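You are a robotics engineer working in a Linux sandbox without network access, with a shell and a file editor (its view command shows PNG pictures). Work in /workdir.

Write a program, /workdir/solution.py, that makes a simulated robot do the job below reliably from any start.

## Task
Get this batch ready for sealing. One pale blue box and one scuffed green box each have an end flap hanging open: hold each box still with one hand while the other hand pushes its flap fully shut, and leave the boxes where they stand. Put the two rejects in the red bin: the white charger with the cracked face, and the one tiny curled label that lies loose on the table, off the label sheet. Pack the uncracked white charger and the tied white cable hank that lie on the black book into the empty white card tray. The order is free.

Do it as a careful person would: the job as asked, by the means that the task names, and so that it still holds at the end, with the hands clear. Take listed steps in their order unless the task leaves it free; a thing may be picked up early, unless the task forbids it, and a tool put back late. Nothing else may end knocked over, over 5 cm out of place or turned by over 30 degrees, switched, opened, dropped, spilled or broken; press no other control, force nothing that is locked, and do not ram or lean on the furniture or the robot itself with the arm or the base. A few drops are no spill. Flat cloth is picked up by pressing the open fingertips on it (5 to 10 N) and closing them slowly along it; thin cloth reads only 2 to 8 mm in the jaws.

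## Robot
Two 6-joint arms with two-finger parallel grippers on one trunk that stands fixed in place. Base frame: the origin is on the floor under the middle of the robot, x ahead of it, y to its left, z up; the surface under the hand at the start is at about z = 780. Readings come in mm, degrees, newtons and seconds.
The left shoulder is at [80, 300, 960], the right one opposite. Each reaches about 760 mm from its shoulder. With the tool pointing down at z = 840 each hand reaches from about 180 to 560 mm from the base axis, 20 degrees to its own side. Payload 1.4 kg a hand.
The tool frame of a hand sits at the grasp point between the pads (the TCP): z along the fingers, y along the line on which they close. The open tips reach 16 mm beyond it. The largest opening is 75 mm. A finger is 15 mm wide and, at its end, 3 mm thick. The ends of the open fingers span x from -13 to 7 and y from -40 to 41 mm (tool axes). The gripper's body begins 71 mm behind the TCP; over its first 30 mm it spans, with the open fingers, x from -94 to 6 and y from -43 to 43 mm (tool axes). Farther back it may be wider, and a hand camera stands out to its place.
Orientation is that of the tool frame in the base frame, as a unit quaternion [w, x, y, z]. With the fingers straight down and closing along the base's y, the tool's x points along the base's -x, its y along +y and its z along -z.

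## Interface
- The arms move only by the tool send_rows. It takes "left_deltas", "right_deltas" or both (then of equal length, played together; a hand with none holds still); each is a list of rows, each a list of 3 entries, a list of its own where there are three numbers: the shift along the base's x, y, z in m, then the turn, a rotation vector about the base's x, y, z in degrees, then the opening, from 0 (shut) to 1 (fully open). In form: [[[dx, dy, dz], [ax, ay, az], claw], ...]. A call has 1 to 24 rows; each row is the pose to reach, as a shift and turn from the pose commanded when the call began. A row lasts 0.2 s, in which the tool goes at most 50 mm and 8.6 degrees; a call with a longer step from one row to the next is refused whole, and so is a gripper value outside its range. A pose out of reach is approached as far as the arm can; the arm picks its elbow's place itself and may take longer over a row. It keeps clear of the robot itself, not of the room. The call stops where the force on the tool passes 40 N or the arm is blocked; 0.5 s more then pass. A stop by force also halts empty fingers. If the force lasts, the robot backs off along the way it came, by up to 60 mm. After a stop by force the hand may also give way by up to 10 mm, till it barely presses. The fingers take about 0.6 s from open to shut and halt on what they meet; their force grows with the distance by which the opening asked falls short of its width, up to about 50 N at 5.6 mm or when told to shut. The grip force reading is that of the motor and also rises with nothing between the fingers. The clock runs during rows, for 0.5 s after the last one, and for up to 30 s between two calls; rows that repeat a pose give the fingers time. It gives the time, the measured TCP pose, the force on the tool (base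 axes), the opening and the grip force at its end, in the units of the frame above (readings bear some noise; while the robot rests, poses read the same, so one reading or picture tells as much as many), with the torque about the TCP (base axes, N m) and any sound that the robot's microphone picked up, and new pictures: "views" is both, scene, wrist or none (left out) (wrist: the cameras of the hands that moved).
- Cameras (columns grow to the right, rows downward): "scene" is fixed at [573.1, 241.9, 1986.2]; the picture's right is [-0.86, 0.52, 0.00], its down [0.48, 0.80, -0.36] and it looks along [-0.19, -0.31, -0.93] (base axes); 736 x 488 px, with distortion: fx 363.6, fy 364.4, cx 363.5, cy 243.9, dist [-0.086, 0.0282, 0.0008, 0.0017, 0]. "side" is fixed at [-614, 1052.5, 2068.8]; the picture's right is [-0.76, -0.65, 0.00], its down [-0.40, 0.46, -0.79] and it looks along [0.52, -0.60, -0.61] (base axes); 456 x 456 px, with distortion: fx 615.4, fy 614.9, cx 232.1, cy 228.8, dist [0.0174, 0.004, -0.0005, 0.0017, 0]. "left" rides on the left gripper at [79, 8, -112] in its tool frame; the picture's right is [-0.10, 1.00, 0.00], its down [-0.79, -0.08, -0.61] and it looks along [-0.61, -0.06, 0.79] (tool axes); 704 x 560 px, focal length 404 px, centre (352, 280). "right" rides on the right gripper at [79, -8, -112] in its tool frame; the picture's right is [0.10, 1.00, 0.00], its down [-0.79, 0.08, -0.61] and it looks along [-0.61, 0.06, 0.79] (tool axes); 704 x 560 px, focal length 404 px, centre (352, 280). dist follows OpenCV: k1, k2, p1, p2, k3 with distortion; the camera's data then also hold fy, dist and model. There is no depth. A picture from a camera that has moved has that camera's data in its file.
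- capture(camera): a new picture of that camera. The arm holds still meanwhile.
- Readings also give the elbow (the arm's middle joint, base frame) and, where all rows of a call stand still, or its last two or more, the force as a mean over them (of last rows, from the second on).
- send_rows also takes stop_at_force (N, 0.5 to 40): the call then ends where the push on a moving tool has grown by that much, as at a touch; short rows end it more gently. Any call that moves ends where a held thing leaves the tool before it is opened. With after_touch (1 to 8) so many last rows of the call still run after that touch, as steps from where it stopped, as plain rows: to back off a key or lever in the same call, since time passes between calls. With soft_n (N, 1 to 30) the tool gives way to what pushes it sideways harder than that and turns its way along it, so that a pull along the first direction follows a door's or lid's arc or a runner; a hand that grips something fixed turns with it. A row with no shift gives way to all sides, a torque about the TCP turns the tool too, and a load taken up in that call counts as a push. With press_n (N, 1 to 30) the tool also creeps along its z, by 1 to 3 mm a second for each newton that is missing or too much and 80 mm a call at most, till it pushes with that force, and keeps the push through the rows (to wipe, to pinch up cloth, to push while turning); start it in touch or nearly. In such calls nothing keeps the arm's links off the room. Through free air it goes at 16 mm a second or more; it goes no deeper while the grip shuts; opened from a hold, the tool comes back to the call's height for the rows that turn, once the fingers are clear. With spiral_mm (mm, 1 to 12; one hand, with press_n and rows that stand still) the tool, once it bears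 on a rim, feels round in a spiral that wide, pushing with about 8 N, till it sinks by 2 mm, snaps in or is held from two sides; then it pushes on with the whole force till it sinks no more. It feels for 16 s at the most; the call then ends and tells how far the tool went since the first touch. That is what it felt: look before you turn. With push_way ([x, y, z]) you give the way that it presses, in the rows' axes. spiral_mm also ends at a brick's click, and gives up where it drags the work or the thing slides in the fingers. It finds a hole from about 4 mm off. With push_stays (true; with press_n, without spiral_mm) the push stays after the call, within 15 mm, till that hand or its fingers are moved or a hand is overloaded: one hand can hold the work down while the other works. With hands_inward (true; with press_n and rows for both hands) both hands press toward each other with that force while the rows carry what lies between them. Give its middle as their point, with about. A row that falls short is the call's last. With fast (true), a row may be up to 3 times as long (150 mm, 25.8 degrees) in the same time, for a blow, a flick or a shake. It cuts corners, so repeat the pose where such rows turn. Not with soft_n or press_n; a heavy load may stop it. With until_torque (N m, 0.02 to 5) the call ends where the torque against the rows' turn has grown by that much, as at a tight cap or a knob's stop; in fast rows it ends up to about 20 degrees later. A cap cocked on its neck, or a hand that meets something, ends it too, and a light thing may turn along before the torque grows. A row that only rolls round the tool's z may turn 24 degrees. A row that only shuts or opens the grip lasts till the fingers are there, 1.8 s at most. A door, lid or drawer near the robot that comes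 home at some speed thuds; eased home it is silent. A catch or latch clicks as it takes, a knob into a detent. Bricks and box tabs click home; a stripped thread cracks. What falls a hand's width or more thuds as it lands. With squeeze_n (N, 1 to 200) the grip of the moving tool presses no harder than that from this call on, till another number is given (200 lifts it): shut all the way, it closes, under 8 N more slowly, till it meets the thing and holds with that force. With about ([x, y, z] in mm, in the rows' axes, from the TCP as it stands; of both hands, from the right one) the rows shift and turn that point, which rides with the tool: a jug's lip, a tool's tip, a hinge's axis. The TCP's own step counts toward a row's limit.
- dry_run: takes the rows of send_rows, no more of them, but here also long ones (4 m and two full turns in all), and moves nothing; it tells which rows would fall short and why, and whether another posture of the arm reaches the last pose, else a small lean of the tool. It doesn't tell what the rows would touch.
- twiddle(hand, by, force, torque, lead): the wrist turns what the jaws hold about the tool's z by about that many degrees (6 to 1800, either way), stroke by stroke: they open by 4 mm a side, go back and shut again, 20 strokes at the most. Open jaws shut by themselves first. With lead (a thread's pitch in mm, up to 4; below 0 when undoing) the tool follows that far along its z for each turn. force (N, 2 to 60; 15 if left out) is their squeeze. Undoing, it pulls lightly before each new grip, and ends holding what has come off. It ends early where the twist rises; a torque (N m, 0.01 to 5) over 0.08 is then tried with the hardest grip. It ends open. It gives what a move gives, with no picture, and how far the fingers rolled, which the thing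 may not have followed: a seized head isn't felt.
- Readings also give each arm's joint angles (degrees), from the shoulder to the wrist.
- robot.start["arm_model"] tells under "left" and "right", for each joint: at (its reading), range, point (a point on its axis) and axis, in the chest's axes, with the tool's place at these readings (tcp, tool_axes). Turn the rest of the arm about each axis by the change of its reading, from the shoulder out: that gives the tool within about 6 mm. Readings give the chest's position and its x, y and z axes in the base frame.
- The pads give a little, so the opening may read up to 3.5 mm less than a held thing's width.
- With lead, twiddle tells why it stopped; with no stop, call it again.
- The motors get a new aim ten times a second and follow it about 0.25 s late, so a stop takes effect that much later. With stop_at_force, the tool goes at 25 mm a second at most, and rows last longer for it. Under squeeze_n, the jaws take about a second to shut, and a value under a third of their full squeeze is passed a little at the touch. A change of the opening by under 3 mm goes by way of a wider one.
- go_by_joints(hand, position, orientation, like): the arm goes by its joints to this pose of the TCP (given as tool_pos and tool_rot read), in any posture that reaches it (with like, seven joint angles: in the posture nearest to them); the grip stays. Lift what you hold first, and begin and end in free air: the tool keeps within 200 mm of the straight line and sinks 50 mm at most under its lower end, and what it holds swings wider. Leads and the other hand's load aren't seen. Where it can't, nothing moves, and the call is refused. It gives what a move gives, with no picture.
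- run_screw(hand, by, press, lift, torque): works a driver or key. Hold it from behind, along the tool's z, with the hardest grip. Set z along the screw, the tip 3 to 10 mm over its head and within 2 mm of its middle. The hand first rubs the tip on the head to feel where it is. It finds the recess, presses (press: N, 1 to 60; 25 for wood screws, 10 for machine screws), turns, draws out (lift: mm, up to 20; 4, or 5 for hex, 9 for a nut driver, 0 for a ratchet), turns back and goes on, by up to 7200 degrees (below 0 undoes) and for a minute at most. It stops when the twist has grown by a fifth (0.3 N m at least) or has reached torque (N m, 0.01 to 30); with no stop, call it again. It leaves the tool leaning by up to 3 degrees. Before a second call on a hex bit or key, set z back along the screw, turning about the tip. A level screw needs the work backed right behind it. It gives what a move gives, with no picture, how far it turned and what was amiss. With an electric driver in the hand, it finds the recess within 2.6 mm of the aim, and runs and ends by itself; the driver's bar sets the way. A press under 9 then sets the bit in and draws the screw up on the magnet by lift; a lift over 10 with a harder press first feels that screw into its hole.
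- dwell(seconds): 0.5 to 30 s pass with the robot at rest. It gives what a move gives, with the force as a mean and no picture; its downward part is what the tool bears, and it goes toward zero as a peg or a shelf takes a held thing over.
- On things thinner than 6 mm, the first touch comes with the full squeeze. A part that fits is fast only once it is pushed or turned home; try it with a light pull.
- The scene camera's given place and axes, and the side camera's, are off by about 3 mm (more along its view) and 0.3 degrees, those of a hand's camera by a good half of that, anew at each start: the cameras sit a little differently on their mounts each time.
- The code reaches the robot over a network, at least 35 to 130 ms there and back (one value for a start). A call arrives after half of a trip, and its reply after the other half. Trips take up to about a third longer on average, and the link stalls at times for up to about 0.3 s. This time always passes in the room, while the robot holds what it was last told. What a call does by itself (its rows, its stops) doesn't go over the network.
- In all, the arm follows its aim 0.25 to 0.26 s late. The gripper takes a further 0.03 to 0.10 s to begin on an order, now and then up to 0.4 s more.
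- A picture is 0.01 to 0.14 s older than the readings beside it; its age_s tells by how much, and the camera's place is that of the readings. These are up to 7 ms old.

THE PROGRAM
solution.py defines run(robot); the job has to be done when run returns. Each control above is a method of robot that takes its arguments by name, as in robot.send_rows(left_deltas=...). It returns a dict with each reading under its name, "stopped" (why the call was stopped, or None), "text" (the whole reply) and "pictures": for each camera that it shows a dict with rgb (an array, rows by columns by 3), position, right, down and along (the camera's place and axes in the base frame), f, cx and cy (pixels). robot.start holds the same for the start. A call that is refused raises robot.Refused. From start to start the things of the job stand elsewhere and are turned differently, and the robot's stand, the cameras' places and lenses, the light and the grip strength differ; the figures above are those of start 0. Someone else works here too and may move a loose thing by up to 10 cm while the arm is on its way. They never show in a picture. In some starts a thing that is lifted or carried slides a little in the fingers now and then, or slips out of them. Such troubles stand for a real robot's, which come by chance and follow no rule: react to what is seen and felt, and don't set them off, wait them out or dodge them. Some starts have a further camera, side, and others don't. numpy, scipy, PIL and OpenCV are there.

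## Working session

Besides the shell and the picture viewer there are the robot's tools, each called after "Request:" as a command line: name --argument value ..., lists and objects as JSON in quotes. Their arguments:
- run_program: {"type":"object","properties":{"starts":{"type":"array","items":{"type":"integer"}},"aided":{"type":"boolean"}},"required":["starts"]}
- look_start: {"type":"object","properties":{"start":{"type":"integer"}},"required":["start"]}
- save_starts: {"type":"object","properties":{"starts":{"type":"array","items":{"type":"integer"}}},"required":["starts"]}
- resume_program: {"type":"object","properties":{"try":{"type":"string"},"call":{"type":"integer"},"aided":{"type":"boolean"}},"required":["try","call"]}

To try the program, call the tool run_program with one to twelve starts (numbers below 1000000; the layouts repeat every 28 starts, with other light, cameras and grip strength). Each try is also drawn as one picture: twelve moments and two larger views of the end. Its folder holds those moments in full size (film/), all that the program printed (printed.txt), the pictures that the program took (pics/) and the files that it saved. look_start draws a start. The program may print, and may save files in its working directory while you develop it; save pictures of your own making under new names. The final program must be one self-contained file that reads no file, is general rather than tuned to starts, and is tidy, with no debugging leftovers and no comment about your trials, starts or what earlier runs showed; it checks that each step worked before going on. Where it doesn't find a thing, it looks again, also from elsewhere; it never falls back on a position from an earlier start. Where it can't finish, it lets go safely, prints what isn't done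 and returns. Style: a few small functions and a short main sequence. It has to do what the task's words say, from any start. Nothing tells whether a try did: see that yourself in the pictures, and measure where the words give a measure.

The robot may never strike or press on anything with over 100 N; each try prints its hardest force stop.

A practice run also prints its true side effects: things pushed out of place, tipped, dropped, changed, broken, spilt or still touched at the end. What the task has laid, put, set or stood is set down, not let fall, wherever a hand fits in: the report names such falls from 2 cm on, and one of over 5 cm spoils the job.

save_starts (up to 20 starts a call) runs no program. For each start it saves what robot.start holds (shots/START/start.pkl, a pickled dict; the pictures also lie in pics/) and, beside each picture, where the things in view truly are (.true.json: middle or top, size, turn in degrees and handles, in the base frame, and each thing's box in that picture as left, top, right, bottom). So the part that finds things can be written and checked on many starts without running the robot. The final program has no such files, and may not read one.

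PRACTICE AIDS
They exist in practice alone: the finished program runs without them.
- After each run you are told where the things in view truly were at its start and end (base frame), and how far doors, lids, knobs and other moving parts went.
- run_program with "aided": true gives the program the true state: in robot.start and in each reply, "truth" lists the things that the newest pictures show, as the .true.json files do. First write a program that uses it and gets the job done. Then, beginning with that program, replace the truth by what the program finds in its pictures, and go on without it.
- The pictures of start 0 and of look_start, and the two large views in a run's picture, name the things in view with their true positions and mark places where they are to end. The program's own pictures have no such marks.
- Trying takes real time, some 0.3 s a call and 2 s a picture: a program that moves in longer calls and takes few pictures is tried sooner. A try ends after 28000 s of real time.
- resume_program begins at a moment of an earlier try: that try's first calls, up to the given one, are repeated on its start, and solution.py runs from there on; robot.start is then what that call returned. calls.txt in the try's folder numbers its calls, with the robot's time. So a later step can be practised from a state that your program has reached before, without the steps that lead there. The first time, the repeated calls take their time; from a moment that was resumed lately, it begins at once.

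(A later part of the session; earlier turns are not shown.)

```bash
cd /workdir; cat src/d_plan.py
```

```text
# ---------------------------------------------------------------- planning

# A plan holds poses from high above down to the goal, their cost, and the opening to come down with.
Plan = namedtuple('Plan', 'poses cost width')
# A held thing: its name, its origin and axes in the tool frame, and the plan that took it.
Load = namedtuple('Load', 'name origin axes plan')
PAD = np.array([-1., 0., 6.])
HOVER, HOLDING_FORCE = 8, 11


def corners(load):
    """Points all over a held thing, in the tool frame."""
    points = [grid(*[np.linspace(-h, h, 2 + int(h / 12)) for h in b.half]) @ b.axes.T + b.centre
              for b in SOLIDS.get(load.name, SHAPES[load.name])]
    return np.concatenate(points) @ load.axes.T + load.origin


def hand_balls(width, load=None):
    """The hand, and what it holds, as centres and radii in the tool frame."""
    fingers = [(x, side * (width / 2 + y), z, 0)
               for z, rear, front, thick in finger_sections((16, 9, 1, -8, -17, -26, -36, -46, -55))
               for x in np.linspace(rear, front, 2 + int((front - rear) / 24))
               for side in (-1, 1) for y in (0, thick)]
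    balls = np.concatenate([
        fingers, grid(np.linspace(-91, 2, 7), np.linspace(-1, 1, 7) * (width / 2 + 22), [-62], [6]),
        grid(np.linspace(-87, -2, 6), span(38, 19), (-76, -94), [9]),
        grid([-44], [0], (-115, -145, -175), [34]), grid((5, 25, 45, 65), [0], [-117], [11]),
        [(84, 0, -119, 19)]])
    balls[:, 3] += .03 * (16 - balls[:, 2])
    if load:
        balls = np.r_[balls, np.pad(corners(load), ((0, 0), (0, 1)))]
    return balls[:, :3], balls[:, 3]


def body_balls(hand, pose, balls):
    """The hand's balls at these poses, with those of wrist, forearm and upper arm."""
    _, (shoulder, _), (elbow, _), (neck, _), (wrist, ahead), _ = joint_lines(hand, *pose)
    arm = np.stack([wrist + 75 * ahead, wrist + 35 * ahead, *np.linspace(neck, elbow, 6),
                    *np.linspace(elbow, shoulder, 6)[1:-1]], 1)
    return (np.concatenate([balls[0] @ inverse(pose[1]) + pose[0][:, None], arm], 1),
            np.r_[balls[1], 42, 42, np.full(6, 51), np.full(4, 35)])


def bulk(arm, pose, balls):
    """An arm's balls as they truly lie, and as the robot's own guard reckons them from the readings."""
    guarded = np.r_[balls[0], [WRIST + (0, 0, 75)]], np.r_[balls[1], 55]
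    return body_balls(arm.hand, pose, balls), body_balls(arm.hand, arm.world.reading(arm.hand, pose), guarded)


def swept(arm, poses, width):
    """The bulk of an arm in all these poses, with its berth."""
    both = bulk(arm, tuple(map(np.array, zip(*poses))), hand_balls(width, arm.load))
    return [(centres.reshape(-1, 3), np.tile(radii, len(poses)) + berth)
            for (centres, radii), berth in zip(both, (6, arm.berth))]


def clearance(arm, pose, balls, obstacles, other=None):
    """The room, up to 30 mm, that the arm has at each pose, also from the other arm's bulk."""
    centres, radii = body_balls(arm.hand, pose, balls)
    gaps = np.full(centres.shape[:2], 30.) + radii
    for b in obstacles:
        near = centres[..., 2] < b.centre[2] + abs(b.axes[2]) @ b.half + gaps
        gaps[near] = np.minimum(gaps[near], distance(centres[near], b))
    room = (gaps - radii).min(1)
    for (centres, radii), (points, sizes) in zip(bulk(arm, pose, balls), other) if other else ():
        for group in (sizes < 36, sizes >= 36):
            gaps, index = cKDTree(points[group]).query(centres, distance_upper_bound=85 + sizes[group].max())
            room = np.minimum(room, (gaps - np.r_[sizes[group], 0][index] - radii).min(1))
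    return room


def within_reach(coords):
    """The same arm coordinates, drawn in and pitched up as far as the arm's limits ask."""
    coords = np.array(coords)
    for _ in range(3):
        pitch = np.radians(coords[..., 3])
        level = np.sqrt(np.maximum(496 ** 2 - (coords[..., 2] + NECK * np.cos(pitch)) ** 2, 0))
        coords[..., 1] = np.minimum(coords[..., 1], level + 20 + NECK * np.sin(pitch))
        coords[..., 3] = np.maximum(coords[..., 3], 87 - arm_plane(coords)[2])
    return coords


def stops(top, rim=0):
    """The stops on the way down past a top or a rim: each one's height over the goal, and how far
    it is drawn back toward the wrist. Drawn back, the camera sees the near side of a wide rim."""
    heights = np.r_[max(95, top + 40), top + 15, np.linspace(top + 3, 0, 3 + int(top / 50))]
    backs = np.maximum(heights - max(42, top - 40), 0)
    backs[:2] += rim
    heights[1:3] += rim / 10
    return list(zip(heights, backs))


def way_in(arm, positions, axes, halts):
    """Poses at these stops over goals. Those that are drawn back keep within the arm's reach."""
    poses = []
    for height, back in halts:
        pose = positions + height * UP - back * axes[..., 2] * (1, 1, 0), axes
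        poses.append(arm.posed(within_reach(arm.coords(pose))) if back else pose)
    return poses


def choose(arm, stages, cost, room):
    """The cheapest way through the stages, counting the wrist's turn, limits and tight room.

    stages(index) gives poses, the goal last, and room(index) the clearance, for some candidates.
    """
    def cramped(spare):
        return np.where(spare > 0, 16 * np.exp(-abs(spare) / 6), np.inf)

    index = np.flatnonzero(np.isfinite(cost))
    goals = stages(index)[-1]
    cost[index] += .03 * norm(turn_between(arm.pose[1], goals[1]))
    least = cost[index] + cramped(slack(arm.coords(goals)))
    index, least = index[np.argsort(least)], np.sort(least)
    best, lowest = None, np.inf
    for first in range(0, min(len(index), 6000), 100):
        if least[first] >= lowest:
            break
        batch = index[first:first + 100]
        free, spare = room(batch), np.min([slack(arm.coords(pose)) for pose in stages(batch)], 0)
        total = np.where(free > 0, cost[batch] + cramped(spare) + 30 * np.exp(-abs(free) / 3), np.inf)
        if total.min() < lowest:
            best, lowest = batch[total.argmin()], total.min()
    if best is None:
        raise Trouble('the %s hand has no way there' % arm.hand)
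    return [(positions[0], axes[0]) for positions, axes in stages([best])], lowest


def plan_descent(arm, positions, axes, cost, width, halts, obstacles):
    """The best of these goals to come down to from above."""
    balls = hand_balls(width, arm.load)

    def stages(index):
        return way_in(arm, positions[index], axes[index], halts)

    def room(index):
        return np.min([clearance(arm, pose, balls, obstacles) for pose in stages(index)], 0)

    return Plan(*choose(arm, stages, cost, room), width)


def plan_view(arm, target, twist=0):
    """A pose from which the hand's camera looks down on a point."""
    bearing = azimuth(target - root(arm.hand))
    twists, tilts, aways = grid(span(80, 10), np.arange(0, 51, 5), np.arange(70, 260, 15)).T
    axes = facing(bearing + twists, tilts)
    positions = target - axes[..., 2] * aways[:, None]
    obstacles, eyes = arm.world.obstacles(), positions + axes @ arm.eye[0]
    cost = .1 * abs(twists - twist) + .15 * abs(tilts - 10) + .05 * abs(aways - 145)
    cost += 10 * np.any([hidden(eyes, target + 8 * UP, b) for b in obstacles], 0)
    tall = [b._replace(half=b.half + 25) for b in obstacles]
    return plan_descent(arm, positions, axes, cost, 75, [(0, 0)], tall).poses[0]


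def plan_grasp(arm, name, tilt_wanted):
    """A grasp from above, across the thing's width.

    The label is taken with level fingertips, by the ends of its fold where there is room for that.
    """
    world, flat = arm.world, 'label' in name
    skews, tilts, leans = grid(np.arange(0, 360, 10 if flat else 180), np.arange(-20, 56, 5),
                               span(4 if flat else 16, 4)).T
    axes = facing(world.places[name][2] + skews + 90, tilts, leans)
    middle = world.point(name, (0, -2, 0) if flat else (0, 0, size(name)[2] / 2))
    positions = middle - axes @ (TIP if flat else PAD)
    cost = (1 + flat) * (.25 * abs(tilts - tilt_wanted) + .9 * abs(leans)) + np.minimum(abs(wrap(skews, 180)), 20)
    plans = []
    for gap, price in ((20, 0), (12, 5)):
        width = GRIP_WIDTH[name] + gap
        tips = grid((-4, 6), (-width / 2 - 2, width / 2 + 2), [16]) @ inverse(axes) + positions[:, None]
        lift = np.maximum(world.bases[name] + (1 if flat else 3) - tips[..., 2].min(1), 0)
        try:
            plans.append(plan_descent(arm, positions + lift[:, None] * UP, axes, cost + price, width,
                                      stops(size(name)[2]), world.obstacles()))
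        except Trouble as trouble:
            failure = trouble
    if not plans:
        raise failure
    return min(plans, key=lambda plan: plan.cost)


def tray_spots(world, name):
    """Headings in the tray's axes, points for the thing's middle, and what each costs."""
    first = not any(world.holds('tray', other) for other in GRIP_WIDTH)
    quarter, skew, along, aside = grid((0, 90, 180, 270), span(12, 6), span(8, 8), span(39, 3)).T
    points = apply(rot('z', quarter), np.c_[along, aside, 0 * aside])
    wall = np.where(quarter % 180, *size('tray')[:2]) - GRIP_WIDTH[name] / 2 - 17
    cost = .2 * abs(skew) + .1 * abs(along) + first * (.8 * abs(abs(aside) - wall) - .8 * wall)
    return quarter + skew, points, np.where(abs(aside) > 5, cost, np.inf)


def bin_spots():
    """Headings in the bin's axes, points for the gripper's middle, and what each costs."""
    quarter, skew, x, y, drop = grid((0, 90, 180, 270), span(20, 10), span(10, 10), span(60, 15), (0, 14, 34)).T
    return quarter + skew, np.c_[x, y, drop], .1 * abs(skew) + .1 * abs(x) + .03 * abs(y) + 2 * drop


def plan_set_down(arm, container):
    """A pose that sets the held thing on the floor of the tray or the bin."""
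    world, load, deep = arm.world, arm.load, container == 'bin'
    headings, points, costs = bin_spots() if deep else tray_spots(world, load.name)
    slants = grid(np.arange(-10, 41, 10), span(16, 16)) if deep else grid(np.arange(0, 56, 5), span(30, 10))
    spot, slant = grid(np.flatnonzero(np.isfinite(costs)), np.arange(len(slants))).astype(int).T
    axes = facing(world.places[container][2] + headings[spot], *slants[slant].T)
    width = GRIP_WIDTH[load.name] + 7
    held = corners(load)
    middle = (held.min(0) + held.max(0)) / 2
    positions = world.point(container, points[spot]) - axes @ ((-44, 0, -45) if deep else middle)
    tips = grid((-4, 6), (-width / 2 - 3, width / 2 + 3), [17.5])
    lowest = (axes[:, 2] @ np.r_[held, tips].T).min(1)
    positions[:, 2] = TABLE + SUPPORTS[container] + points[spot, 2] - lowest
    fall = axes[:, 2] @ middle - lowest - size(load.name)[2] / 2
    cost = costs[spot] + fall * (.5 if deep else 1.2) + .1 * abs(slants[slant, 1])
    halts = stops(size(container)[2], 0 if deep else 55)
    return plan_descent(arm, positions, axes, cost, width - 6, halts, world.obstacles())._replace(width=width)


def tilt_for(world, hand, container):
    """About the least tilt of the tool with which the hand reaches into a container."""
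    tilts = np.arange(0, 51, 5)
    target = world.point(container, (0, 0, 20))
    axes = facing(azimuth(target - root(hand)), tilts)
    short = slack(arm_coords(hand, target - axes @ PAD, axes)) < 25
    return 0 if container == 'bin' else min(5 * short.sum(), 45)


def flap_track(name, angles):
    """Where, in a box's axes, a fingertip bears on the flap as it stands at these angles."""
    hinge, length, sense = FLAPS[name][:3]
    edge = apply(rot('x', sense * np.asarray(angles)), (0, 0, sense * length))
    return hinge + edge * ((1, 1, .7) if sense > 0 else .76) - 5 * UP * (sense > 0)


def plan_push(arm, name, other=None):
    """A way for the shut fingers to go tip first along the flap's arc, from above to shut."""
    world, balls = arm.world, hand_balls(0)
    inward = rot('z', world.places[name][2])[:, 1]
    twists, tilts, leans, aside = grid(span(90, 10), np.arange(0, 56, 5), span(40, 10), span(15, 15)).T
    axes = facing(azimuth(inward) + twists, tilts, leans)
    fingers = balls[0][balls[1] < 1.3]
    forward = inward @ axes @ fingers.T
    lead = forward[:, fingers[:, 2] > 15].max(1) - forward[:, fingers[:, 2] < -5].max(1)
    offset = aside[:, None] * np.cross(inward, UP) - axes @ TIP - 3 * inward
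    track = world.point(name, flap_track(name, np.linspace(HANGING + 18, 0, 9)))
    start = track[0] - 8 * inward
    obstacles = [b for b in world.obstacles() if not any(
        np.allclose(b.centre, part.centre) for part in world.blocks(name)[1:])]

    def stages(index):
        return (way_in(arm, start + offset[index], axes[index], [(70, 70), (0, 0)])
                + [(point + offset[index], axes[index]) for point in track])

    def room(index):
        poses = stages(index)
        poses = [poses[0], poses[1], poses[6], (poses[-1][0] - 7 * inward, poses[-1][1])]
        return np.min([clearance(arm, pose, balls, obstacles, other) for pose in poses], 0)

    cost = 3 * np.maximum(3 - lead, 0) + .03 * abs(twists) + .08 * abs(leans) + .1 * abs(aside) + .05 * tilts
    return Plan(*choose(arm, stages, cost, room), 0)


def plan_hold(arm, name, other=None):
    """A way to press both fingertips on a box's top, clear of the other arm."""
    (half_x, half_y, top), balls, obstacles = size(name), hand_balls(24), arm.world.obstacles()
    headings, tilts, x, y = grid(np.arange(0, 360, 15), np.arange(0, 51, 5), span(half_x - 24, 17),
                                 span(half_y - 24, 14)).T
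    axes = facing(headings, tilts)
    positions = arm.world.point(name, np.c_[x, y, np.full(len(x), top)]) - axes @ (5, 0, 16)

    def stages(index):
        touch = positions[index], axes[index]
        return way_in(arm, *touch, [(HOVER + 65, 65), (HOVER, 0)]) + [pressing(arm.hand, touch, HOLDING_FORCE)]

    def room(index):
        return np.min([clearance(arm, pose, balls, blocks, other)
                       for pose, blocks in zip(stages(index), (obstacles, obstacles, []))], 0)

    return Plan(*choose(arm, stages, .1 * tilts + .1 * abs(x) + .03 * abs(y), room), 24)


def plan_route(arm, goal, width):
    """The lowest way over everything from the present pose to a goal, in steps of one row."""
    hand, balls, obstacles = arm.hand, hand_balls(width, arm.load), arm.world.obstacles()
    other = swept(arm.other, [arm.other.pose], arm.other.width)
    ends = np.array([arm.coords(arm.pose), arm.coords(goal)])
    cramped = min(clearance(arm, arm.posed(ends[:1]), balls, obstacles, other)[0], 0)
    best, widest = None, -np.inf
    for radius, level in itertools.product((np.inf, 260), (0, 40, 80, 130, 190)):
        over = ends.copy()
        over[:, 1] = np.minimum(ends[:, 1], radius)
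        over[:, 2] = np.maximum(ends[:, 2], max(ends[:, 2].min() + level, min(ends[:, 2].max(), 150)))
        turns = [ends[0], *within_reach(over), ends[1]]
        coords = np.concatenate([rows_between(hand, a, b) for a, b in zip(turns, turns[1:])] + [ends[1:]])
        positions, axes = arm.posed(coords)
        wanted = np.minimum(norm(positions - arm.pose[0]) / 4 + cramped, norm(positions - goal[0]) / 4)
        room = (clearance(arm, (positions, axes), balls, obstacles, other) - np.minimum(wanted - 4, 22)).min()
        room = min(room, slack(coords).min() - min(slack(ends).min(), 4) + 3)
        if room > widest:
            best, widest = (positions, axes), room
        if room > 0:
            break
    if widest < -12:
        raise Trouble('the %s hand finds no free way' % hand)
    return best


def rows_between(hand, a, b):
    positions, axes = arm_pose(hand, np.linspace(a, b, 41))
    steps = max(norm(np.diff(positions, axis=0)).max() / 32, norm(turn_between(axes[:-1], axes[1:])).max() / 6.5)
    return np.linspace(a, b, int(np.ceil(40 * steps - 1e-6)) + 1)[1:]
```

```bash
cd /workdir; cat src/e_arm.py src/f_find.py
```

```text
# ---------------------------------------------------------------- moving

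class Arm:
    """One arm with its camera. It is given true poses and sends the rows that lead there."""

    def __init__(self, robot, world, hand):
        self.robot, self.world, self.hand = robot, world, hand
        self.other, self.load, self.opening, self.zero = None, None, 75, np.zeros(3)
        self.way_down, self.preload, self.berth = [], None, 2
        self.note(robot.start)
        picture, (position, axes) = Picture(robot.start['pictures'][hand]), self.reading
        self.eye = (picture.position - position) @ axes, axes.T @ picture.axes
        self.seen_from = self.reading

    def note(self, reply):
        w, x, y, z = reply[self.hand + '_tool_rot']
        self.reading = np.array(reply[self.hand + '_tool_pos']), Rotation.from_quat([x, y, z, w]).as_matrix()
        self.width, self.reply = reply[self.hand + '_width'], reply

    @property
    def pose(self):
        return self.world.true_pose(self.hand, self.reading)

    def coords(self, pose):
        return arm_coords(self.hand, *self.world.reading(self.hand, pose))

    def posed(self, coords):
        return self.world.true_pose(self.hand, arm_pose(self.hand, coords))

    def send(self, poses, step=45, **options):
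        """Goes through poses in rows no longer than step; tells why it was stopped, if it was.

        A stop ends the pressing of both arms.
        """
        path = [self.reading]
        for pose in poses:
            (position, axes), goal = path[-1], self.world.reading(self.hand, pose)
            shift, spin = goal[0] - position, turn_between(axes, goal[1])
            count = int(max(norm(shift) / step, norm(spin) / 8)) + 1
            path += [(position + shift * k / count, turn(spin * k / count) @ axes) for k in range(1, count + 1)]
        for first in range(0, len(path) - 1, 24):
            position, axes = path[first]
            rows = [[((p - position) / 1000).tolist(), turn_between(axes, a).tolist(), self.opening / 75]
                    for p, a in path[first + 1:first + 25]]
            reply = self.robot.send_rows(**{self.hand + '_deltas': rows}, **options)
            self.note(reply)
            self.other.note(reply)
            self.check_load()
            if 'the other arm' in reply['text']:
                self.berth = self.other.berth = min(self.berth + 4, 18)
            if reply['stopped'] or 'out of reach' in reply['text']:
                self.preload = self.other.preload = None
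                return reply['stopped'] or 'out of reach'
        return None

    def check_load(self):
        if self.load and (self.width < GRIP_WIDTH[self.load.name] - 13 or 'left the tool' in self.reply['text']):
            name, self.load = self.load.name, None
            self.world.lose(name, self.pose[0])
            raise Trouble('the %s slipped from the fingers' % name)

    def move(self, poses, step=45):
        """Goes through free air; tells whether the arm reached all the poses."""
        stopped = self.send(poses, step)
        if stopped and stopped != 'out of reach':
            raise Trouble('the %s hand was stopped: %s' % (self.hand, stopped))
        return not stopped

    def settle(self, pose, tolerance):
        """Works off what friction and sag leave between the hand and a pose in free air."""
        for _ in range(6):
            miss = max(norm(self.pose[0] - pose[0]), norm(turn_between(self.pose[1], pose[1])))
            if miss < tolerance or not self.move([pose], 20):
                break
        if norm(self.pose[0] - pose[0]) > 20:
            raise Trouble('the %s hand does not get there' % self.hand)

    def creep(self, pose, way, give, **options):
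        """Goes on to a pose along a way till the hand lags by give; tells how far it stays short.

        Once the hand bears on something, it only pushes straight on.
        """
        lag, limit = 0, np.inf
        for _ in range(5):
            short = way @ (pose[0] - self.pose[0])
            step = np.clip(short, 0, limit)
            position, axes = self.pose if lag > 7 else (pose[0] - short * way, pose[1])
            stopped = self.send([(position + step * way, axes)], 4.5, **options)
            miss = pose[0] - self.pose[0]
            lag, limit = lag + step - short + way @ miss + 15 * bool(stopped), 8
            if lag > give or (way @ miss < 1.8 and (lag > 7 or norm(np.cross(way, miss)) < 1.8)):
                break
        return way @ miss

    def travel(self, goal, opening=None):
        """Goes over everything to a pose. An empty hand takes the given opening on the way."""
        self.leave()
        if opening is not None and not self.load:
            self.opening = opening
        for _ in range(3):
            if self.move(zip(*plan_route(self, goal, max(self.width, self.opening)))):
                return self.settle(goal, 6)
        if norm(self.pose[0] - goal[0]) > 20:
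            raise Trouble('the %s hand does not get there' % self.hand)

    def press(self, touch, beyond):
        """Bears on what it touches in one pose by asking for one beyond it, till it leaves."""
        self.preload = touch[0] - beyond[0], touch[1] @ inverse(beyond[1])
        self.move([touch, beyond, beyond], 5)

    def leave(self):
        """Eases off and goes back up the way that the hand came down."""
        if self.preload:
            (shift, spin), self.preload = self.preload, None
            self.move([(self.pose[0] + shift, spin @ self.pose[1])], 6)
        if self.way_down:
            top, *lower = self.way_down
            self.move([pose for pose in lower[::-1] if pose[0][2] > self.pose[0][2]] + [top], 8)
            self.way_down = []
            self.settle(top, 10)

    def grip(self, opening, squeeze=200):
        self.opening = opening
        self.send([self.pose], squeeze_n=squeeze)

    def rise(self, height):
        position, axes = self.pose
        self.move([self.posed(within_reach(self.coords((position + height * UP, axes))))], 15)

    def park(self):
        goal = self.posed((80 * SIDE[self.hand], 270, 190, 10, 0, 0))
        if norm(goal[0] - self.pose[0]) > 30:
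            self.travel(goal)

    def capture(self):
        """A picture in the tool frame."""
        picture = Picture(self.robot.capture(camera=self.hand)['pictures'][self.hand])
        picture.position, picture.axes = self.eye
        picture.tones -= self.zero
        return picture

    def frame(self, picture, reading):
        """Sets a picture into the room, the hand blanked out; gives its camera's pose for any error."""
        def aim(error):
            position, axes = corrected(self.hand, reading, error)
            return position + axes @ self.eye[0], axes @ self.eye[1]

        picture.position, picture.axes = self.eye
        for hull in hand_hulls(self.width):
            picture.blank(hull, 4)
        if self.load:
            picture.blank(corners(self.load), 14)
        self.world.arm_moved(self.hand, self.seen_from, reading)
        self.seen_from = reading
        picture.position, picture.axes = aim(self.world.state[self.world.slot[self.hand]])
        return aim

    def look(self):
        """A new picture, after learning from the landmarks in it."""
        picture = self.capture()
        self.world.observe(picture, self.hand, self.frame(picture, self.reading))
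        return picture


def park(*arms):
    """Takes the arms out to their sides, whichever can go first."""
    for arm in arms * 2:
        with suppress(Trouble):
            arm.park()
# ---------------------------------------------------------------- finding

TABLE_AREA = np.array([(220, -740, -190), (820, 640, 190)])
SURVEY = {'left': (('book', 0), ('tray', -40), ('green box', 30), ('blue box', -20)),
          'right': (('blue box', 30), ('green box', -30), ('cracked charger', 40), ('bin', -20))}
# The likeness from which a thing counts as seen, and under which a container counts as gone.
SEEN = {'blue box': .42, 'green box': .42, 'blue stack': .3, 'green stack': .3, 'book': .42, 'sheet': .42,
        'tray': .45, 'bin': .6, 'hank': .38, **dict.fromkeys(FORMS['label'], .72),
        **dict.fromkeys(FORMS['charger'] + FORMS['cracked charger'], .48)}
GONE = {'tray': .28, 'bin': .6}


def apart(a, b):
    """How far two places differ, a degree counting like a millimetre."""
    return max(norm(a[:2] - b[:2]), abs(wrap(a[2] - b[2])))


def may_lie_on(name, under):
    return name in GRIP_WIDTH and under in (('bin',) if name in REJECTS else ('book', 'tray'))


def best_place(world, picture, name, area):
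    """Where in an area a thing shows best, off the other things, and how well."""
    def allowed(points):
        if name in FLAPS:
            return np.max([norm(points - root(hand)[:2]) for hand in SIDE], 0) < 735
        others = [other for other in world.places if other != name and not may_lie_on(name, other)
                  and not may_lie_on(other, name)]
        return np.all([points[:, 0] > 200] + [world.beside(other, points) > 3 for other in others], 0)

    if name == 'bin':
        return locate_bin(picture, area)
    if name in FLAPS and name in world.places:
        area = np.c_[area[:, :2], around(world.places[name], 0, min(np.ptp(area[:, 2]) / 2, 60))[:, 2]]
    place, score = locate(picture, name, area, partial(world.support, name), world.flaps.get(name, 0), allowed)
    if name in world.places and name not in ONE_WAY:
        place[2] = world.places[name][2] + wrap(place[2] - world.places[name][2], 180)
    return place, score


def find(world, picture, name, area, strictness=1.):
    """Takes a thing's place from a picture; tells whether it shows there."""
    place, score = best_place(world, picture, name, area)
    seen = score > strictness * SEEN[name]
    if seen:
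        world.put(name, place)
    return seen


def in_place(world, picture, name):
    """Whether a landmark shows where it stood. Where it clearly shows better, it gets its new place."""
    known = world.places[name]
    there = best_place(world, picture, name, around(known, 7, 4))[1]
    place, score = best_place(world, picture, name, around(known, 120, 45))
    moved = apart(place, known) > 8 and score > max(SEEN[name], there + (.05 if name == 'bin' else .12))
    if moved:
        world.put(name, place)
    world.forget(world.slot[name], .98)
    return not moved and there > GONE.get(name, -1)


def scene_picture(robot, world):
    """A picture of the scene camera, its pose corrected, and that pose for any error."""
    picture = Picture(robot.capture(camera='scene')['pictures']['scene'])
    picture.tones -= table_tone([picture])
    position, axes = picture.position, picture.axes

    def aim(error):
        return position + error[3:], turn(error[:3]) @ axes

    picture.position, picture.axes = aim(world.state[world.slot['scene']])
    return picture, aim


def overview(robot, world):
    """Finds the larger things in a picture of the scene camera."""
    picture, aim = scene_picture(robot, world)
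    for name in ('blue box', 'green box', 'blue stack', 'green stack', 'book', 'sheet', 'tray', 'bin'):
        find(world, picture, name, TABLE_AREA)
    world.observe(picture, 'scene', aim)
    return picture


def survey(arm):
    """Looks at the landmarks from several sides, to learn the arm's errors and its camera's."""
    world, shots = arm.world, []
    for name, twist in SURVEY[arm.hand]:
        if name in world.places:
            with suppress(Trouble):
                arm.travel(plan_view(arm, world.point(name), twist), 75)
            shots.append((arm.capture(), arm.reading, name))
    mean = copy.copy(shots[0][0])
    mean.tones = np.mean([picture.tones for picture, *_ in shots], 0)
    arm.eye = arm.eye[0] + mount_shift(arm.hand, mean), arm.eye[1]
    for picture, reading, _ in shots:
        world.observe(picture, arm.hand, arm.frame(picture, reading))
    arm.zero = table_tone([picture for picture, *_ in shots])
    for picture, _, name in shots:
        picture.tones -= arm.zero
        if name in LANDMARKS:
            in_place(world, picture, name)
    return shots[0][0]


def sight(arm, name, close=False):
    """Looks from where the hand is and updates a thing's place; tells whether it shows."""
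    world = arm.world
    if name not in LANDMARKS:
        picture, place = arm.look(), world.places[name]
        return (not close and find(world, picture, name, around(place, 120))
                or find(world, picture, name, around(place, 20 if close else 6, 25), .6))
    picture = arm.capture()
    aim = arm.frame(picture, arm.reading)
    steady = arm.other.preload is not None or in_place(world, picture, name)
    world.observe(picture, arm.hand, aim)
    return steady


def hints(arm, name):
    """Points to look at for a thing: where it was, what the scene camera shows, then all over."""
    world = arm.world
    if name in world.places:
        yield world.places[name][:2]
    elif world.trace is not None:
        yield world.trace
    if may_lie_on(name, 'book') and 'book' in world.places:
        yield from world.point('book', grid([0], (-55, 55), [0]))[:, :2]
    park(arm, arm.other)
    picture = scene_picture(arm.robot, world)[0]
    if 'label' in name:
        others = set(world.places) - {name}
        yield from [point for point in specks(picture, TABLE_AREA)
                    if not any(world.beside(other, point[None])[0] < 8 for other in others)][:6]
    else:
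        yield best_place(world, picture, name, TABLE_AREA)[0][:2]
    if may_lie_on(name, 'bin') and 'bin' in world.places and world.trace is not None:
        yield from world.point('bin', grid([0], (-60, 60), [0]))[:, :2]
    yield from grid((380, 560), np.arange(550, -250, -180) * SIDE[arm.hand])


def look_for(arm, forms, point):
    """Looks at a point, and once more at a doubtful find. Gives the form that shows, if one does."""
    world = arm.world
    for _ in range(2):
        arm.travel(plan_view(arm, np.r_[point, TABLE]), 75)
        picture = arm.look()
        fits = {form: best_place(world, picture, form, around(point, 130)) for form in forms}
        form = max(fits, key=lambda form: fits[form][1])
        place, score = fits[form]
        if score > SEEN[form]:
            world.put(form, place)
            return form
        if score < .8 * SEEN[form] or norm(place[:2] - point) < 20:
            break
        point = place[:2]
    return None


def search(arm, *forms):
    """Finds a thing anew and gives its form. The bin is too large for a hand's camera to show both its ends."""
    if forms == ('bin',):
        park(arm, arm.other)
        if find(arm.world, scene_picture(arm.robot, arm.world)[0], 'bin', TABLE_AREA):
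            return 'bin'
    for point in hints(arm, forms[0]):
        with suppress(Trouble):
            if form := look_for(arm, forms, point):
                return form
    raise Missing('the %s was not found' % forms[0])


def lies_there(world, picture, name, container):
    """Whether something stands out from the even floor of the tray or the bin where a thing should lie."""
    xs, ys = (span(max(half + 4, 20), 1) for half in size(name)[:2])
    points = world.point(name, grid(xs, ys, [size(name)[2] / 2]))
    tones = picture.at(points).reshape(len(xs), len(ys), 3)
    detail = norm(tones - gaussian_filter(tones, (3, 3, 0))).ravel() > .15
    for wall in placed(SOLIDS[container], world.places[container]):
        detail &= ~hidden(points, picture.position, wall._replace(half=wall.half + 6))
    return detail.sum() > 30


def shows_shut(world, picture, name):
    """Whether a box's colour covers its end up to the top, and nothing of the table before it."""
    half_x, half_y, top = size(name)
    rows = [(-half_y - 7, 0)] + [(-half_y, z) for z in np.linspace(top / 2, top - 5, 4)]
    tones = picture.at(world.point(name, [grid(span(half_x - 10, 3), [y], [z]) for y, z in rows]))
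    alike = match(tones, np.array(SHAPES[name][0].colour))
    coloured = (alike > .2).sum(1) > (alike <= .2).sum(1)
    return coloured[1:].all() and not coloured[0]
```

```bash
cd /workdir; cat dev/tp.py; cat dev/wrap.py; cat dev/sm.py; cat dev/mk.sh
```

```text
from tv import *
import sys
class FA:
    coords=Arm.coords; posed=Arm.posed
    def __init__(s,w,h): s.world=w; s.hand=h; s.load=None; s.pose=arm_pose(h,np.array([0,300,150,10,0,0.]))
def mkworld(s):
    d,Tr=load_start(s); W=World()
    for n in NM: W.put(n,true_place(n,Tr))
    o=Tr['blue'][:2]-[470,-110]
    W.put('green stack',(680+o[0],-200+o[1],95)); W.put('blue stack',(675+o[0],-375+o[1],93))
    return W
def desc(a,pl,k=-1):
    p,R=pl.poses[k]; e=Rotation.from_matrix(R@DOWN).as_euler('ZXY',degrees=True)
    return 'c%.0f h%.0f t%.0f l%.0f z%.0f sl%.0f rm%.0f'%(pl.cost,e[0],-e[2],e[1],p[2],min(slack(a.coords(q)) for q in pl.poses),min(clearance(a,(p[None],R[None]),hand_balls(pl.width,a.load),a.world.obstacles())[0] for p,R in pl.poses))
def carry(W,h,n,c):
    a=FA(W,h); out=n[:5]+': '
    try:
        g=plan_grasp(a,n,tilt_for(W,h,c)); out+=desc(a,g)
        p,R=g.poses[-1]; a.load=Load(n,(W.point(n)-p)@R,R.T@rot('z',W.places[n][2]),None); del W.places[n]; a.pose=g.poses[0]
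        q=plan_set_down(a,c); out+=' > '+desc(a,q)
        p,R=q.poses[-1]; A=R@a.load.axes; out+=' d%.0f'%np.degrees(np.arccos(min(A[2,2],1)))
        W.put(n,np.r_[(p+R@a.load.origin)[:2],azimuth(A[:,0])])
    except Trouble as t: out+=' !!! '+str(t)
    return out
def flap(W,n):
    a,b=FA(W,'left'),FA(W,'right'); a.other=b; b.other=a; a.berth=b.berth=int(os.environ.get('B',2))
    try:
        p,sp=roles((a,b),n); x=plan_push(p,n,sp); y=plan_hold(p.other,n,room_for(p,x)); r=n[:5]+' '+p.hand[0]+' '+desc(p,x,-1)+' hold '+desc(p.other,y)
    except Trouble: r=n+' !!!'
    W.flaps[n]=0
    return r
import os
if __name__=='__main__':
  for s in (map(int,sys.argv[2:]) if sys.argv[2:] else [s for s in range(28) if s!=17]):
    W=mkworld(s); t0=time.time(); m=sys.argv[1]; o=[]
    if 'b' in m: o+=[carry(W,'right',n,'bin') for n in('cracked charger','label')]
    if 't' in m: o+=[carry(W,'left',n,'tray') for n in('charger','hank')]
    if 'f' in m: o+=[flap(W,n) for n in FLAPS]
    print(s,' | '.join(o),'%.0fs'%(time.time()-t0),flush=True)


# ================= dev wrapper
import time, pickle, traceback
np.set_printoptions(precision=1, suppress=True, linewidth=220)
G = type('G', (), dict(n=0, clock=0, depth=0, looks=[], shots=[], rgb=None, arms={}))
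def log(*a):
    print(*a, file=open('log.txt', 'a'))
class Proxy:
    def __init__(s, r): s.r = r; s.start = r.start; s.Refused = r.Refused
    def capture(s, **k):
        G.n += 1; G.shots.append(G.n); o = s.r.capture(**k); G.rgb = o['pictures'][k['camera']]; return o
    def send_rows(s, **k):
        G.n += 1; o = s.r.send_rows(**k); G.clock = o['clock']; return o
_pinit = Picture.__init__
def pinit(s, d):
    _pinit(s, d); s.rgb = d['rgb']; s.n = G.n
Picture.__init__ = pinit
_send = Arm.send
def send(s, poses, step=45, **o):
    poses = list(poses); h = s.hand; G.arms[h] = s
    try: r = _send(s, poses, step, **o)
    except Trouble:
        log('   %3d LOST' % G.n, s.pose[0], s.width, s.reply['stopped'], s.reply['text'][-300:] if not s.reply['stopped'] else ''); raise
    extra = [l[:200] for l in s.reply['text'].split('\n') if not l.startswith(('left_', 'right_', 'chest', 'clock', 'left joints', 'right joints', 'truth'))]
    log('   %3d %5.1f' % (G.n, G.clock), h[0], len(poses), poses[-1][0], 'err', s.pose[0] - poses[-1][0], '%.1f' % norm(turn_between(s.pose[1], poses[-1][1])), 'F', np.array(s.reply[h + '_ft_force']), *(('H', s.other.pose[0], np.array(s.reply[s.other.hand + '_ft_force'])) if s.other.preload else ()), 'w', s.width, 'G' if o else '', extra or '')
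    return r
Arm.send = send
def draw(im, pic, blocks, col, k=1):
    for b in blocks:
        if (b.centre - pic.position) @ pic.axes[:, 2] < 50 + .3 * b.half.max(): continue
        m, p, o, t = edges(b, 1000)
        for a, c in zip(m - p, m + p):
            u = pic.project(np.array([a, c]) @ b.axes.T + b.centre) * k
            cv2.line(im, tuple((u[0] * 8 - 4).astype(int)), tuple((u[1] * 8 - 4).astype(int)), col, 1, cv2.LINE_AA, 3)
def overlay(w, pic, cam):
    im = (255 * (pic.rgb[..., ::-1] / 255) ** .75).astype(np.uint8).copy()
    for n in w.places: draw(im, pic, w.blocks(n), (0, 255, 255) if n in LANDMARKS else (255, 0, 255))
    a = G.arms.get(cam)
    if a and a.load:
        p, R = a.pose
        draw(im, pic, [b._replace(centre=p + R @ (a.load.origin + a.load.axes @ b.centre), axes=R @ a.load.axes @ b.axes) for b in SHAPES[a.load.name]], (0, 255, 0))
    cv2.imwrite('v%03d.jpg' % pic.n, im[:400] if cam != 'scene' else im); pic.cam = cam
_obs = World.observe
def obs(w, pic, cam, aim):
    sh = []; ff = w.fine_fit; p0, a0 = aim(w.state[w.slot[cam]])
    def spy(*a):
        o = ff(*a); sh.append((o[2], len(a[1]))); return o
    w.fine_fit = spy; ok = _obs(w, pic, cam, aim); del w.fine_fit
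    at = np.array([0, 0, 140. if cam != 'scene' else 1200])
    log('  look', pic.n, cam, ok, '%.2f/%d' % (sh[-1] if sh else (0, 0)), 'jump', pic.position + pic.axes @ at - p0 - a0 @ at, '%.1f' % norm(turn_between(a0, pic.axes)))
    overlay(w, pic, cam); a = G.arms.get(cam)
    G.looks.append(dict(n=pic.n, k=G.shots.index(pic.n), cam=cam, position=pic.position, axes=pic.axes, world=copy.deepcopy(w.__dict__), arm=a and {k: v for k, v in a.__dict__.items() if k in ('hand', 'load', 'opening', 'zero', 'reading', 'width', 'eye')}))
    return ok
World.observe = obs
_bp = best_place
def best_place(w, pic, name, area):
    t = time.process_time(); o = _bp(w, pic, name, area)
    log('  best', pic.n, name, o[0], '%.2f' % o[1], 'd', o[0] - w.places[name] if name in w.places else '', '%.1fs' % (time.process_time() - t)); return o
_find = find
def find(w, pic, *a):
    o = _find(w, pic, *a)
    if hasattr(pic, 'cam'): overlay(w, pic, pic.cam)
    return o
def traced(name):
    f = globals()[name]
    def g(*a, **k):
        t = time.process_time(); tag = [x if isinstance(x, str) else x.hand for x in a if isinstance(x, (str, Arm))]
        if name in ('survey', 'search', 'pick_up', 'set_down', 'shut_flap', 'put_back', 'hold_down', 'push_home'): log('>', name, *tag, '@%d' % G.n)
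        try: o = f(*a, **k)
        except Trouble as e:
            log('!!', name, *tag, e); raise
        if isinstance(o, Plan):
            p, R = o.poses[-1]; e = Rotation.from_matrix(R @ DOWN).as_euler('ZXY', degrees=True)
            log('  ' + name, *tag, p, 'head %.0f tilt %.0f lean %.0f w %.0f cost %.0f slack %.0f' % (e[0], -e[2], e[1], o.width, o.cost, min(slack(a[0].coords(q)) for q in o.poses)), '%.1fs' % (time.process_time() - t))
        if name in ('mount_shift', 'lies_there', 'shows_shut', 'lower', 'in_place'): log('  =' + name, o)
        return o
    globals()[name] = g
for n_ in TRACED if 'TRACED' in globals() else ('mount_shift', 'survey', 'search', 'pick_up', 'set_down', 'shut_flap', 'put_back', 'hold_down', 'push_home', 'lies_there', 'shows_shut', 'lower', 'in_place', 'plan_route', 'plan_grasp', 'plan_set_down', 'plan_push', 'plan_hold'): traced(n_)
_run = run
def run(robot):
    try: _run(Proxy(robot))
    except Exception:
        log(traceback.format_exc()); print(traceback.format_exc()[-600:])
    log('END calls', G.n, 'clock', G.clock, 'cpu %.0f' % time.process_time())
    for l in G.looks:
        if l['arm'] and l['arm']['load']: l['arm']['load'] = tuple(l['arm']['load'])[:3] + (None,)
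    pickle.dump(G.looks, open('looks.pkl', 'wb'))
ONLY = None
_attempt = attempt
def attempt(arms, job, *a):
    if ONLY and not any(x in ONLY for x in a if isinstance(x, str)): return None
    return _attempt(arms, job, *a)
"""summary of runs: troubles, stops, check results"""
import sys,glob,re
for d in sorted(glob.glob('/workdir/runs/%s_start*'%sys.argv[1]),key=lambda s:int(s.split('start')[1])):
    L=open(d+'/log.txt').read().split('\n'); print('==',d.split('/')[-1],L[-2][:60]); n=0; last=''
    for l in L:
        m=re.match(r' +(\d+) ',l)
        if m: n=m[1]
        if l.startswith('!! plan_hold') or l.startswith('!! plan_push'): continue
        if l.startswith('!!'):
            if l.split()[-4:]!=last: print('  @%s'%n,l[:130])
            last=l.split()[-4:]
        elif 'LOST' in l or ("['" in l and "['heard: thud']" not in l): print('  @%s'%n,l[l.find('[\'') if "['" in l else 0:][:200])
        elif l.startswith('> search') and 'label' not in l or l.startswith('> put_back') or 'Error' in l: print('  @%s'%n,l[:130])
        elif l.startswith('  best') and ' d [' in l:
            v=[float(x) for x in re.search(r'd \[(.*?)\]',l)[1].split()]; sc=float(re.search(r'\] ([-\d.]+) d',l)[1])
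            if max(map(abs,v[:2]))>12 and sc>.38 and not(' bin ' in l and sc<.6) and '-v' in sys.argv: print('   ',l[:100])
    print('   lower',' '.join('%.0f'%float(l.split()[1]) for l in L if l.startswith('  =lower')))
cd /workdir/src; python3 -c "
import glob
open('/workdir/dev/sol.py','w').write('\n\n'.join(open(f).read().rstrip('\n')+'\n' for f in sorted(glob.glob('[a-z]_*.py'))))"
cat /workdir/dev/sol.py /workdir/dev/wrap.py > /workdir/solution.py
```

```bash
cd /workdir/dev; sed -i "s/    if 't' in m: o+=/    if 'l' in m: o+=[carry(W,'right',n,'bin') for n in('label','cracked charger')]\n    if 't' in m: o+=/" tp.py; (python3 tp.py l > /tmp/l.txt &  python3 tp.py b > /tmp/b.txt; wait); cat /tmp/l.txt; echo; cat /tmp/b.txt
```

```text
0 label: c5 h-0 t-0 l0 z797 sl27 rm6 > c9 h-51 t-10 l0 z802 sl8 rm9 d10 | crack: c13 h-55 t35 l0 z800 sl43 rm8 > c14 h-51 t-0 l0 z818 sl8 rm9 d35 12s
1 label: c6 h-0 t-0 l0 z797 sl14 rm6 > c26 h-147 t-10 l16 z805 sl6 rm3 d19 | crack: c13 h9 t25 l-4 z802 sl25 rm8 > c39 h-147 t-10 l16 z825 sl2 rm3 d40 9s
2 label: c5 h-0 t-0 l0 z797 sl26 rm6 > c3 h-4 t10 l0 z802 sl20 rm10 d10 | crack: c6 h-11 t10 l0 z800 sl26 rm7 > c5 h-4 t20 l0 z807 sl29 rm9 d10 4s
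3 label: c10 h-0 t10 l0 z798 sl37 rm5 > c3 h-24 t20 l0 z802 sl32 rm10 d10 | crack: c4 h5 t5 l0 z799 sl20 rm8 > c9 h-24 t30 l0 z812 sl44 rm7 d25 7s
4 label: c7 h-0 t5 l0 z797 sl23 rm6 > c10 h54 t-10 l-16 z805 sl13 rm9 d22 | crack: c13 h-105 t20 l0 z800 sl10 rm8 > c12 h-116 t20 l16 z810 sl12 rm5 d16 10s
5 label: c5 h-0 t-0 l0 z797 sl22 rm6 > c3 h-6 t10 l0 z802 sl18 rm10 d10 | crack: c6 h-40 t10 l0 z800 sl20 rm8 > c6 h-6 t20 l0 z807 sl27 rm9 d10 5s
6 label: c5 h-0 t-0 l0 z797 sl22 rm6 > c15 h-116 t30 l16 z805 sl10 rm10 d34 | crack: c9 h-19 t25 l0 z800 sl45 rm8 > c17 h-116 t30 l16 z811 sl8 rm8 d17 10s
7 label: c5 h-0 t-0 l0 z797 sl22 rm6 > c8 h56 t-10 l0 z802 sl10 rm8 d10 | crack: c7 h-95 t-0 l0 z799 sl13 rm8 > c6 h-124 t-0 l0 z803 sl8 rm9 d0 7s
8 label: c7 h-0 t-0 l0 z797 sl11 rm6 > c7 h52 t-0 l0 z802 sl8 rm10 d0 | crack: c8 h-33 t15 l0 z800 sl19 rm8 > c10 h52 t20 l0 z806 sl9 rm9 d5 8s
9 label: c42 h70 t-5 l-4 z799 sl22 rm3 > c6 h83 t-10 l0 z804 sl13 rm7 d6 | crack: c6 h-14 t10 l0 z800 sl20 rm8 > c6 h-87 t10 l-0 z804 sl12 rm9 d0 7s
10 label: c7 h-0 t-0 l0 z797 sl11 rm6 > c4 h-37 t20 l0 z802 sl25 rm10 d20 | crack: c16 h-105 t-10 l4 z802 sl8 rm8 > c11 h-37 t20 l0 z817 sl23 rm9 d30 6s
11 label: c9 h-0 t10 l0 z798 sl40 rm6 > c13 h-104 t-10 l0 z805 sl8 rm8 d20 | crack: c8 h66 t15 l0 z800 sl33 rm8 > c17 h76 t-0 l0 z810 sl5 rm3 d15 14s
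12 label: c5 h-0 t-0 l0 z797 sl27 rm6 > c9 h79 t-0 l0 z802 sl8 rm10 d0 | crack: c4 h10 t5 l0 z799 sl21 rm8 > c12 h-91 t-10 l0 z810 sl9 rm9 d15 11s
13 label: c6 h-0 t-0 l0 z797 sl14 rm6 > c13 h85 t-10 l-16 z805 sl14 rm7 d19 | crack: c19 h-1 t15 l-12 z807 sl16 rm7 > c20 h95 t-10 l-16 z822 sl7 rm4 d25 9s
14 label: c17 h10 t-0 l0 z797 sl13 rm5 > c9 h-109 t-0 l16 z804 sl24 rm10 d16 | crack: c10 h-72 t10 l0 z800 sl10 rm8 > c9 h-109 t20 l0 z807 sl9 rm9 d10 11s
15 label: c6 h-0 t-0 l0 z797 sl14 rm6 > c8 h-53 t-10 l0 z802 sl9 rm9 d10 | crack: c9 h-110 t-0 l0 z799 sl8 rm8 > c15 h-53 t-10 l0 z807 sl6 rm6 d10 12s
16 label: c7 h-0 t-0 l0 z797 sl11 rm6 > c4 h24 t20 l0 z802 sl23 rm10 d20 | crack: c18 h53 t20 l-8 z805 sl14 rm8 > c7 h24 t30 l0 z815 sl26 rm8 d13 4s
18 label: c5 h-0 t-0 l0 z797 sl27 rm6 > c7 h1 t-10 l-0 z802 sl8 rm8 d10 | crack: c14 h-101 t-0 l8 z804 sl23 rm7 > c12 h1 t-0 l0 z811 sl9 rm7 d8 9s
19 label: c6 h-0 t-0 l0 z797 sl14 rm6 > c6 h-95 t20 l0 z802 sl17 rm10 d20 | crack: c18 h13 t15 l-8 z805 sl8 rm8 > c11 h-95 t30 l0 z817 sl18 rm7 d17 8s
20 label: c5 h-0 t-0 l0 z797 sl27 rm6 > c6 h69 t-10 l0 z802 sl14 rm9 d10 | crack: c18 h37 t30 l-4 z802 sl55 rm5 > c11 h69 t20 l0 z812 sl8 rm9 d11 7s
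21 label: c5 h-0 t-0 l0 z797 sl21 rm6 > c3 h-9 t20 l0 z802 sl27 rm10 d20 | crack: c7 h45 t10 l0 z800 sl15 rm8 > c8 h-9 t20 l0 z807 sl26 rm6 d10 5s
22 label: c5 h-0 t-0 l0 z797 sl27 rm6 > c10 h22 t-10 l0 z802 sl10 rm6 d10 | crack: c15 h-5 t40 l0 z799 sl23 rm6 > c15 h22 t-0 l0 z821 sl9 rm9 d40 13s
23 label: c5 h-0 t-0 l0 z797 sl28 rm6 > c11 h-90 t-10 l16 z805 sl15 rm9 d19 | crack: c16 h23 t45 l0 z799 sl36 rm6 > c15 h-0 t10 l0 z817 sl17 rm5 d35 13s
24 label: c5 h-0 t-0 l0 z797 sl22 rm6 > c7 h-76 t30 l0 z802 sl16 rm10 d30 | crack: c11 h-28 t30 l0 z800 sl51 rm8 > c7 h-76 t30 l0 z804 sl14 rm7 d0 6s
25 label: c7 h-0 t5 l0 z797 sl23 rm6 > c2 h-2 t10 l0 z802 sl21 rm10 d5 | crack: c7 h27 t5 l0 z799 sl11 rm8 > c7 h-2 t20 l0 z809 sl29 rm9 d15 5s
26 label: c6 h-0 t-0 l0 z797 sl13 rm6 > c8 h75 t-10 l-16 z805 sl21 rm10 d19 | crack: c9 h-17 t15 l0 z800 sl21 rm6 > c14 h65 t20 l-16 z811 sl15 rm5 d17 11s
27 label: c6 h-0 t-0 l0 z797 sl13 rm6 > c7 h-2 t-10 l0 z802 sl9 rm8 d10 | crack: c13 h50 t10 l0 z800 sl9 rm5 > c14 h-2 t-0 l0 z808 sl9 rm5 d10 11s

0 crack: c13 h-55 t35 l0 z800 sl43 rm8 > c13 h-51 t-0 l0 z818 sl8 rm9 d35 | label: c5 h-0 t-0 l0 z797 sl27 rm6 > c12 h-51 t-0 l0 z802 sl8 rm6 d0 15s
1 crack: c13 h9 t25 l-4 z802 sl25 rm8 > c39 h-147 t-10 l16 z825 sl2 rm3 d40 | label: c6 h-0 t-0 l0 z797 sl14 rm6 > c79 h-57 t30 l0 z836 sl14 rm7 d30 11s
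2 crack: c6 h-11 t10 l0 z800 sl26 rm7 > c2 h-4 t10 l0 z804 sl20 rm9 d0 | label: c5 h-0 t-0 l0 z797 sl26 rm6 > c14 h-4 t20 l-16 z805 sl35 rm3 d25 11s
3 crack: c4 h5 t5 l0 z799 sl20 rm8 > c4 h-24 t10 l0 z805 sl16 rm9 d5 | label: c5 h-0 t-0 l0 z797 sl22 rm6 > c15 h-24 t20 l-16 z805 sl30 rm2 d25 11s
4 crack: c13 h-105 t20 l0 z800 sl10 rm8 > c12 h-116 t20 l16 z810 sl12 rm5 d16 | label: c6 h-0 t-0 l0 z797 sl13 rm6 > c13 h54 t-10 l-16 z805 sl14 rm6 d19 11s
5 crack: c6 h-40 t10 l0 z800 sl20 rm8 > c3 h-6 t10 l0 z804 sl18 rm9 d0 | label: c5 h-0 t-0 l0 z797 sl22 rm6 > c14 h-6 t20 l-16 z805 sl39 rm3 d25 10s
6 crack: c9 h-19 t25 l0 z800 sl45 rm8 > c16 h-116 t30 l16 z811 sl8 rm8 d17 | label: c5 h-0 t-0 l0 z797 sl22 rm6 > c18 h-126 t-0 l16 z804 sl10 rm5 d16 10s
7 crack: c7 h-95 t-0 l0 z799 sl13 rm8 > c6 h-124 t-0 l0 z803 sl8 rm9 d0 | label: c5 h-0 t-0 l0 z797 sl22 rm6 > c8 h56 t-10 l0 z802 sl10 rm8 d10 6s
8 crack: c8 h-33 t15 l0 z800 sl19 rm8 > c8 h52 t20 l0 z806 sl9 rm9 d5 | label: c7 h-0 t-0 l0 z797 sl11 rm6 > c11 h-128 t-10 l-0 z802 sl9 rm8 d10 10s
9 crack: c6 h-14 t10 l0 z800 sl20 rm8 > c6 h-87 t10 l-0 z804 sl12 rm9 d0 | label: c38 h60 t-0 l-4 z798 sl24 rm4 > c7 h83 t-10 l0 z804 sl13 rm8 d11 7s
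10 crack: c16 h-105 t-10 l4 z802 sl8 rm8 > c10 h-37 t-0 l0 z811 sl9 rm9 d11 | label: c7 h-0 t-0 l0 z797 sl11 rm6 > c6 h-37 t20 l0 z802 sl19 rm9 d20 5s
11 crack: c8 h66 t15 l0 z800 sl33 rm8 > c17 h76 t-0 l0 z810 sl5 rm3 d15 | label: c5 h-0 t-0 l0 z797 sl28 rm6 > c15 h-104 t-10 l0 z802 sl8 rm5 d10 13s
12 crack: c4 h10 t5 l0 z799 sl21 rm8 > c10 h89 t-0 l0 z806 sl8 rm9 d5 | label: c5 h-0 t-0 l0 z797 sl27 rm6 > c11 h-91 t-10 l0 z802 sl9 rm6 d10 11s
13 crack: c19 h-1 t15 l-12 z807 sl16 rm7 > c20 h95 t-10 l-16 z822 sl7 rm4 d25 | label: c6 h-0 t-0 l0 z797 sl14 rm6 > c25 h-85 t-10 l16 z805 sl5 rm3 d19 11s
14 crack: c10 h-72 t10 l0 z800 sl10 rm8 > c7 h-109 t10 l0 z804 sl8 rm9 d0 | label: c10 h-0 t-5 l0 z797 sl10 rm6 > c9 h71 t-10 l0 z802 sl8 rm8 d5 9s
15 crack: c9 h-110 t-0 l0 z799 sl8 rm8 > c10 h-53 t-10 l0 z807 sl9 rm9 d10 | label: c6 h-0 t-0 l0 z797 sl14 rm6 > c15 h37 t-10 l0 z802 sl9 rm4 d10 13s
16 crack: c18 h53 t20 l-8 z805 sl14 rm8 > c4 h24 t20 l0 z812 sl21 rm9 d8 | label: c7 h-0 t-0 l0 z797 sl11 rm6 > c11 h24 t-0 l0 z802 sl10 rm5 d0 9s
18 crack: c14 h-101 t-0 l8 z804 sl23 rm7 > c12 h1 t-0 l0 z811 sl9 rm7 d8 | label: c5 h-0 t-0 l0 z797 sl27 rm6 > c11 h1 t-10 l-0 z802 sl8 rm5 d10 12s
19 crack: c18 h13 t15 l-8 z805 sl8 rm8 > c9 h-95 t20 l0 z813 sl14 rm9 d9 | label: c6 h-0 t-0 l0 z797 sl14 rm6 > c12 h-95 t-0 l0 z802 sl9 rm6 d0 11s
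20 crack: c18 h37 t30 l-4 z802 sl55 rm5 > c11 h69 t20 l0 z812 sl8 rm9 d11 | label: c5 h-0 t-0 l0 z797 sl27 rm6 > c6 h69 t-10 l0 z802 sl14 rm9 d10 8s
21 crack: c7 h45 t10 l0 z800 sl15 rm8 > c5 h-9 t20 l0 z807 sl26 rm9 d10 | label: c5 h-0 t-0 l0 z797 sl21 rm6 > c9 h-9 t-0 l0 z802 sl8 rm7 d0 7s
22 crack: c15 h-5 t40 l0 z799 sl23 rm6 > c15 h22 t-0 l0 z821 sl9 rm9 d40 | label: c5 h-0 t-0 l0 z797 sl27 rm6 > c16 h-148 t-10 l0 z802 sl5 rm6 d10 14s
23 crack: c16 h23 t45 l0 z799 sl36 rm6 > c15 h-0 t10 l0 z817 sl17 rm5 d35 | label: c5 h-0 t-0 l0 z797 sl28 rm6 > c12 h-100 t-10 l0 z802 sl9 rm6 d10 13s
24 crack: c11 h-28 t30 l0 z800 sl51 rm8 > c4 h-76 t30 l0 z804 sl15 rm9 d0 | label: c5 h-0 t-0 l0 z797 sl22 rm6 > c9 h-76 t-0 l0 z802 sl9 rm10 d0 6s
25 crack: c7 h27 t5 l0 z799 sl11 rm8 > c4 h-2 t10 l0 z805 sl20 rm9 d5 | label: c6 h-0 t-0 l0 z797 sl14 rm6 > c15 h-2 t20 l-16 z805 sl40 rm2 d25 10s
26 crack: c9 h-17 t15 l0 z800 sl21 rm6 > c14 h75 t0 l-16 z816 sl15 rm7 d22 | label: c6 h-0 t-0 l0 z797 sl13 rm6 > c12 h-105 t-10 l0 z802 sl6 rm8 d10 13s
27 crack: c13 h50 t10 l0 z800 sl9 rm5 > c14 h-2 t-0 l0 z808 sl9 rm5 d10 | label: c6 h-0 t-0 l0 z797 sl13 rm6 > c11 h-2 t-10 l0 z802 sl8 rm5 d10 14s
```

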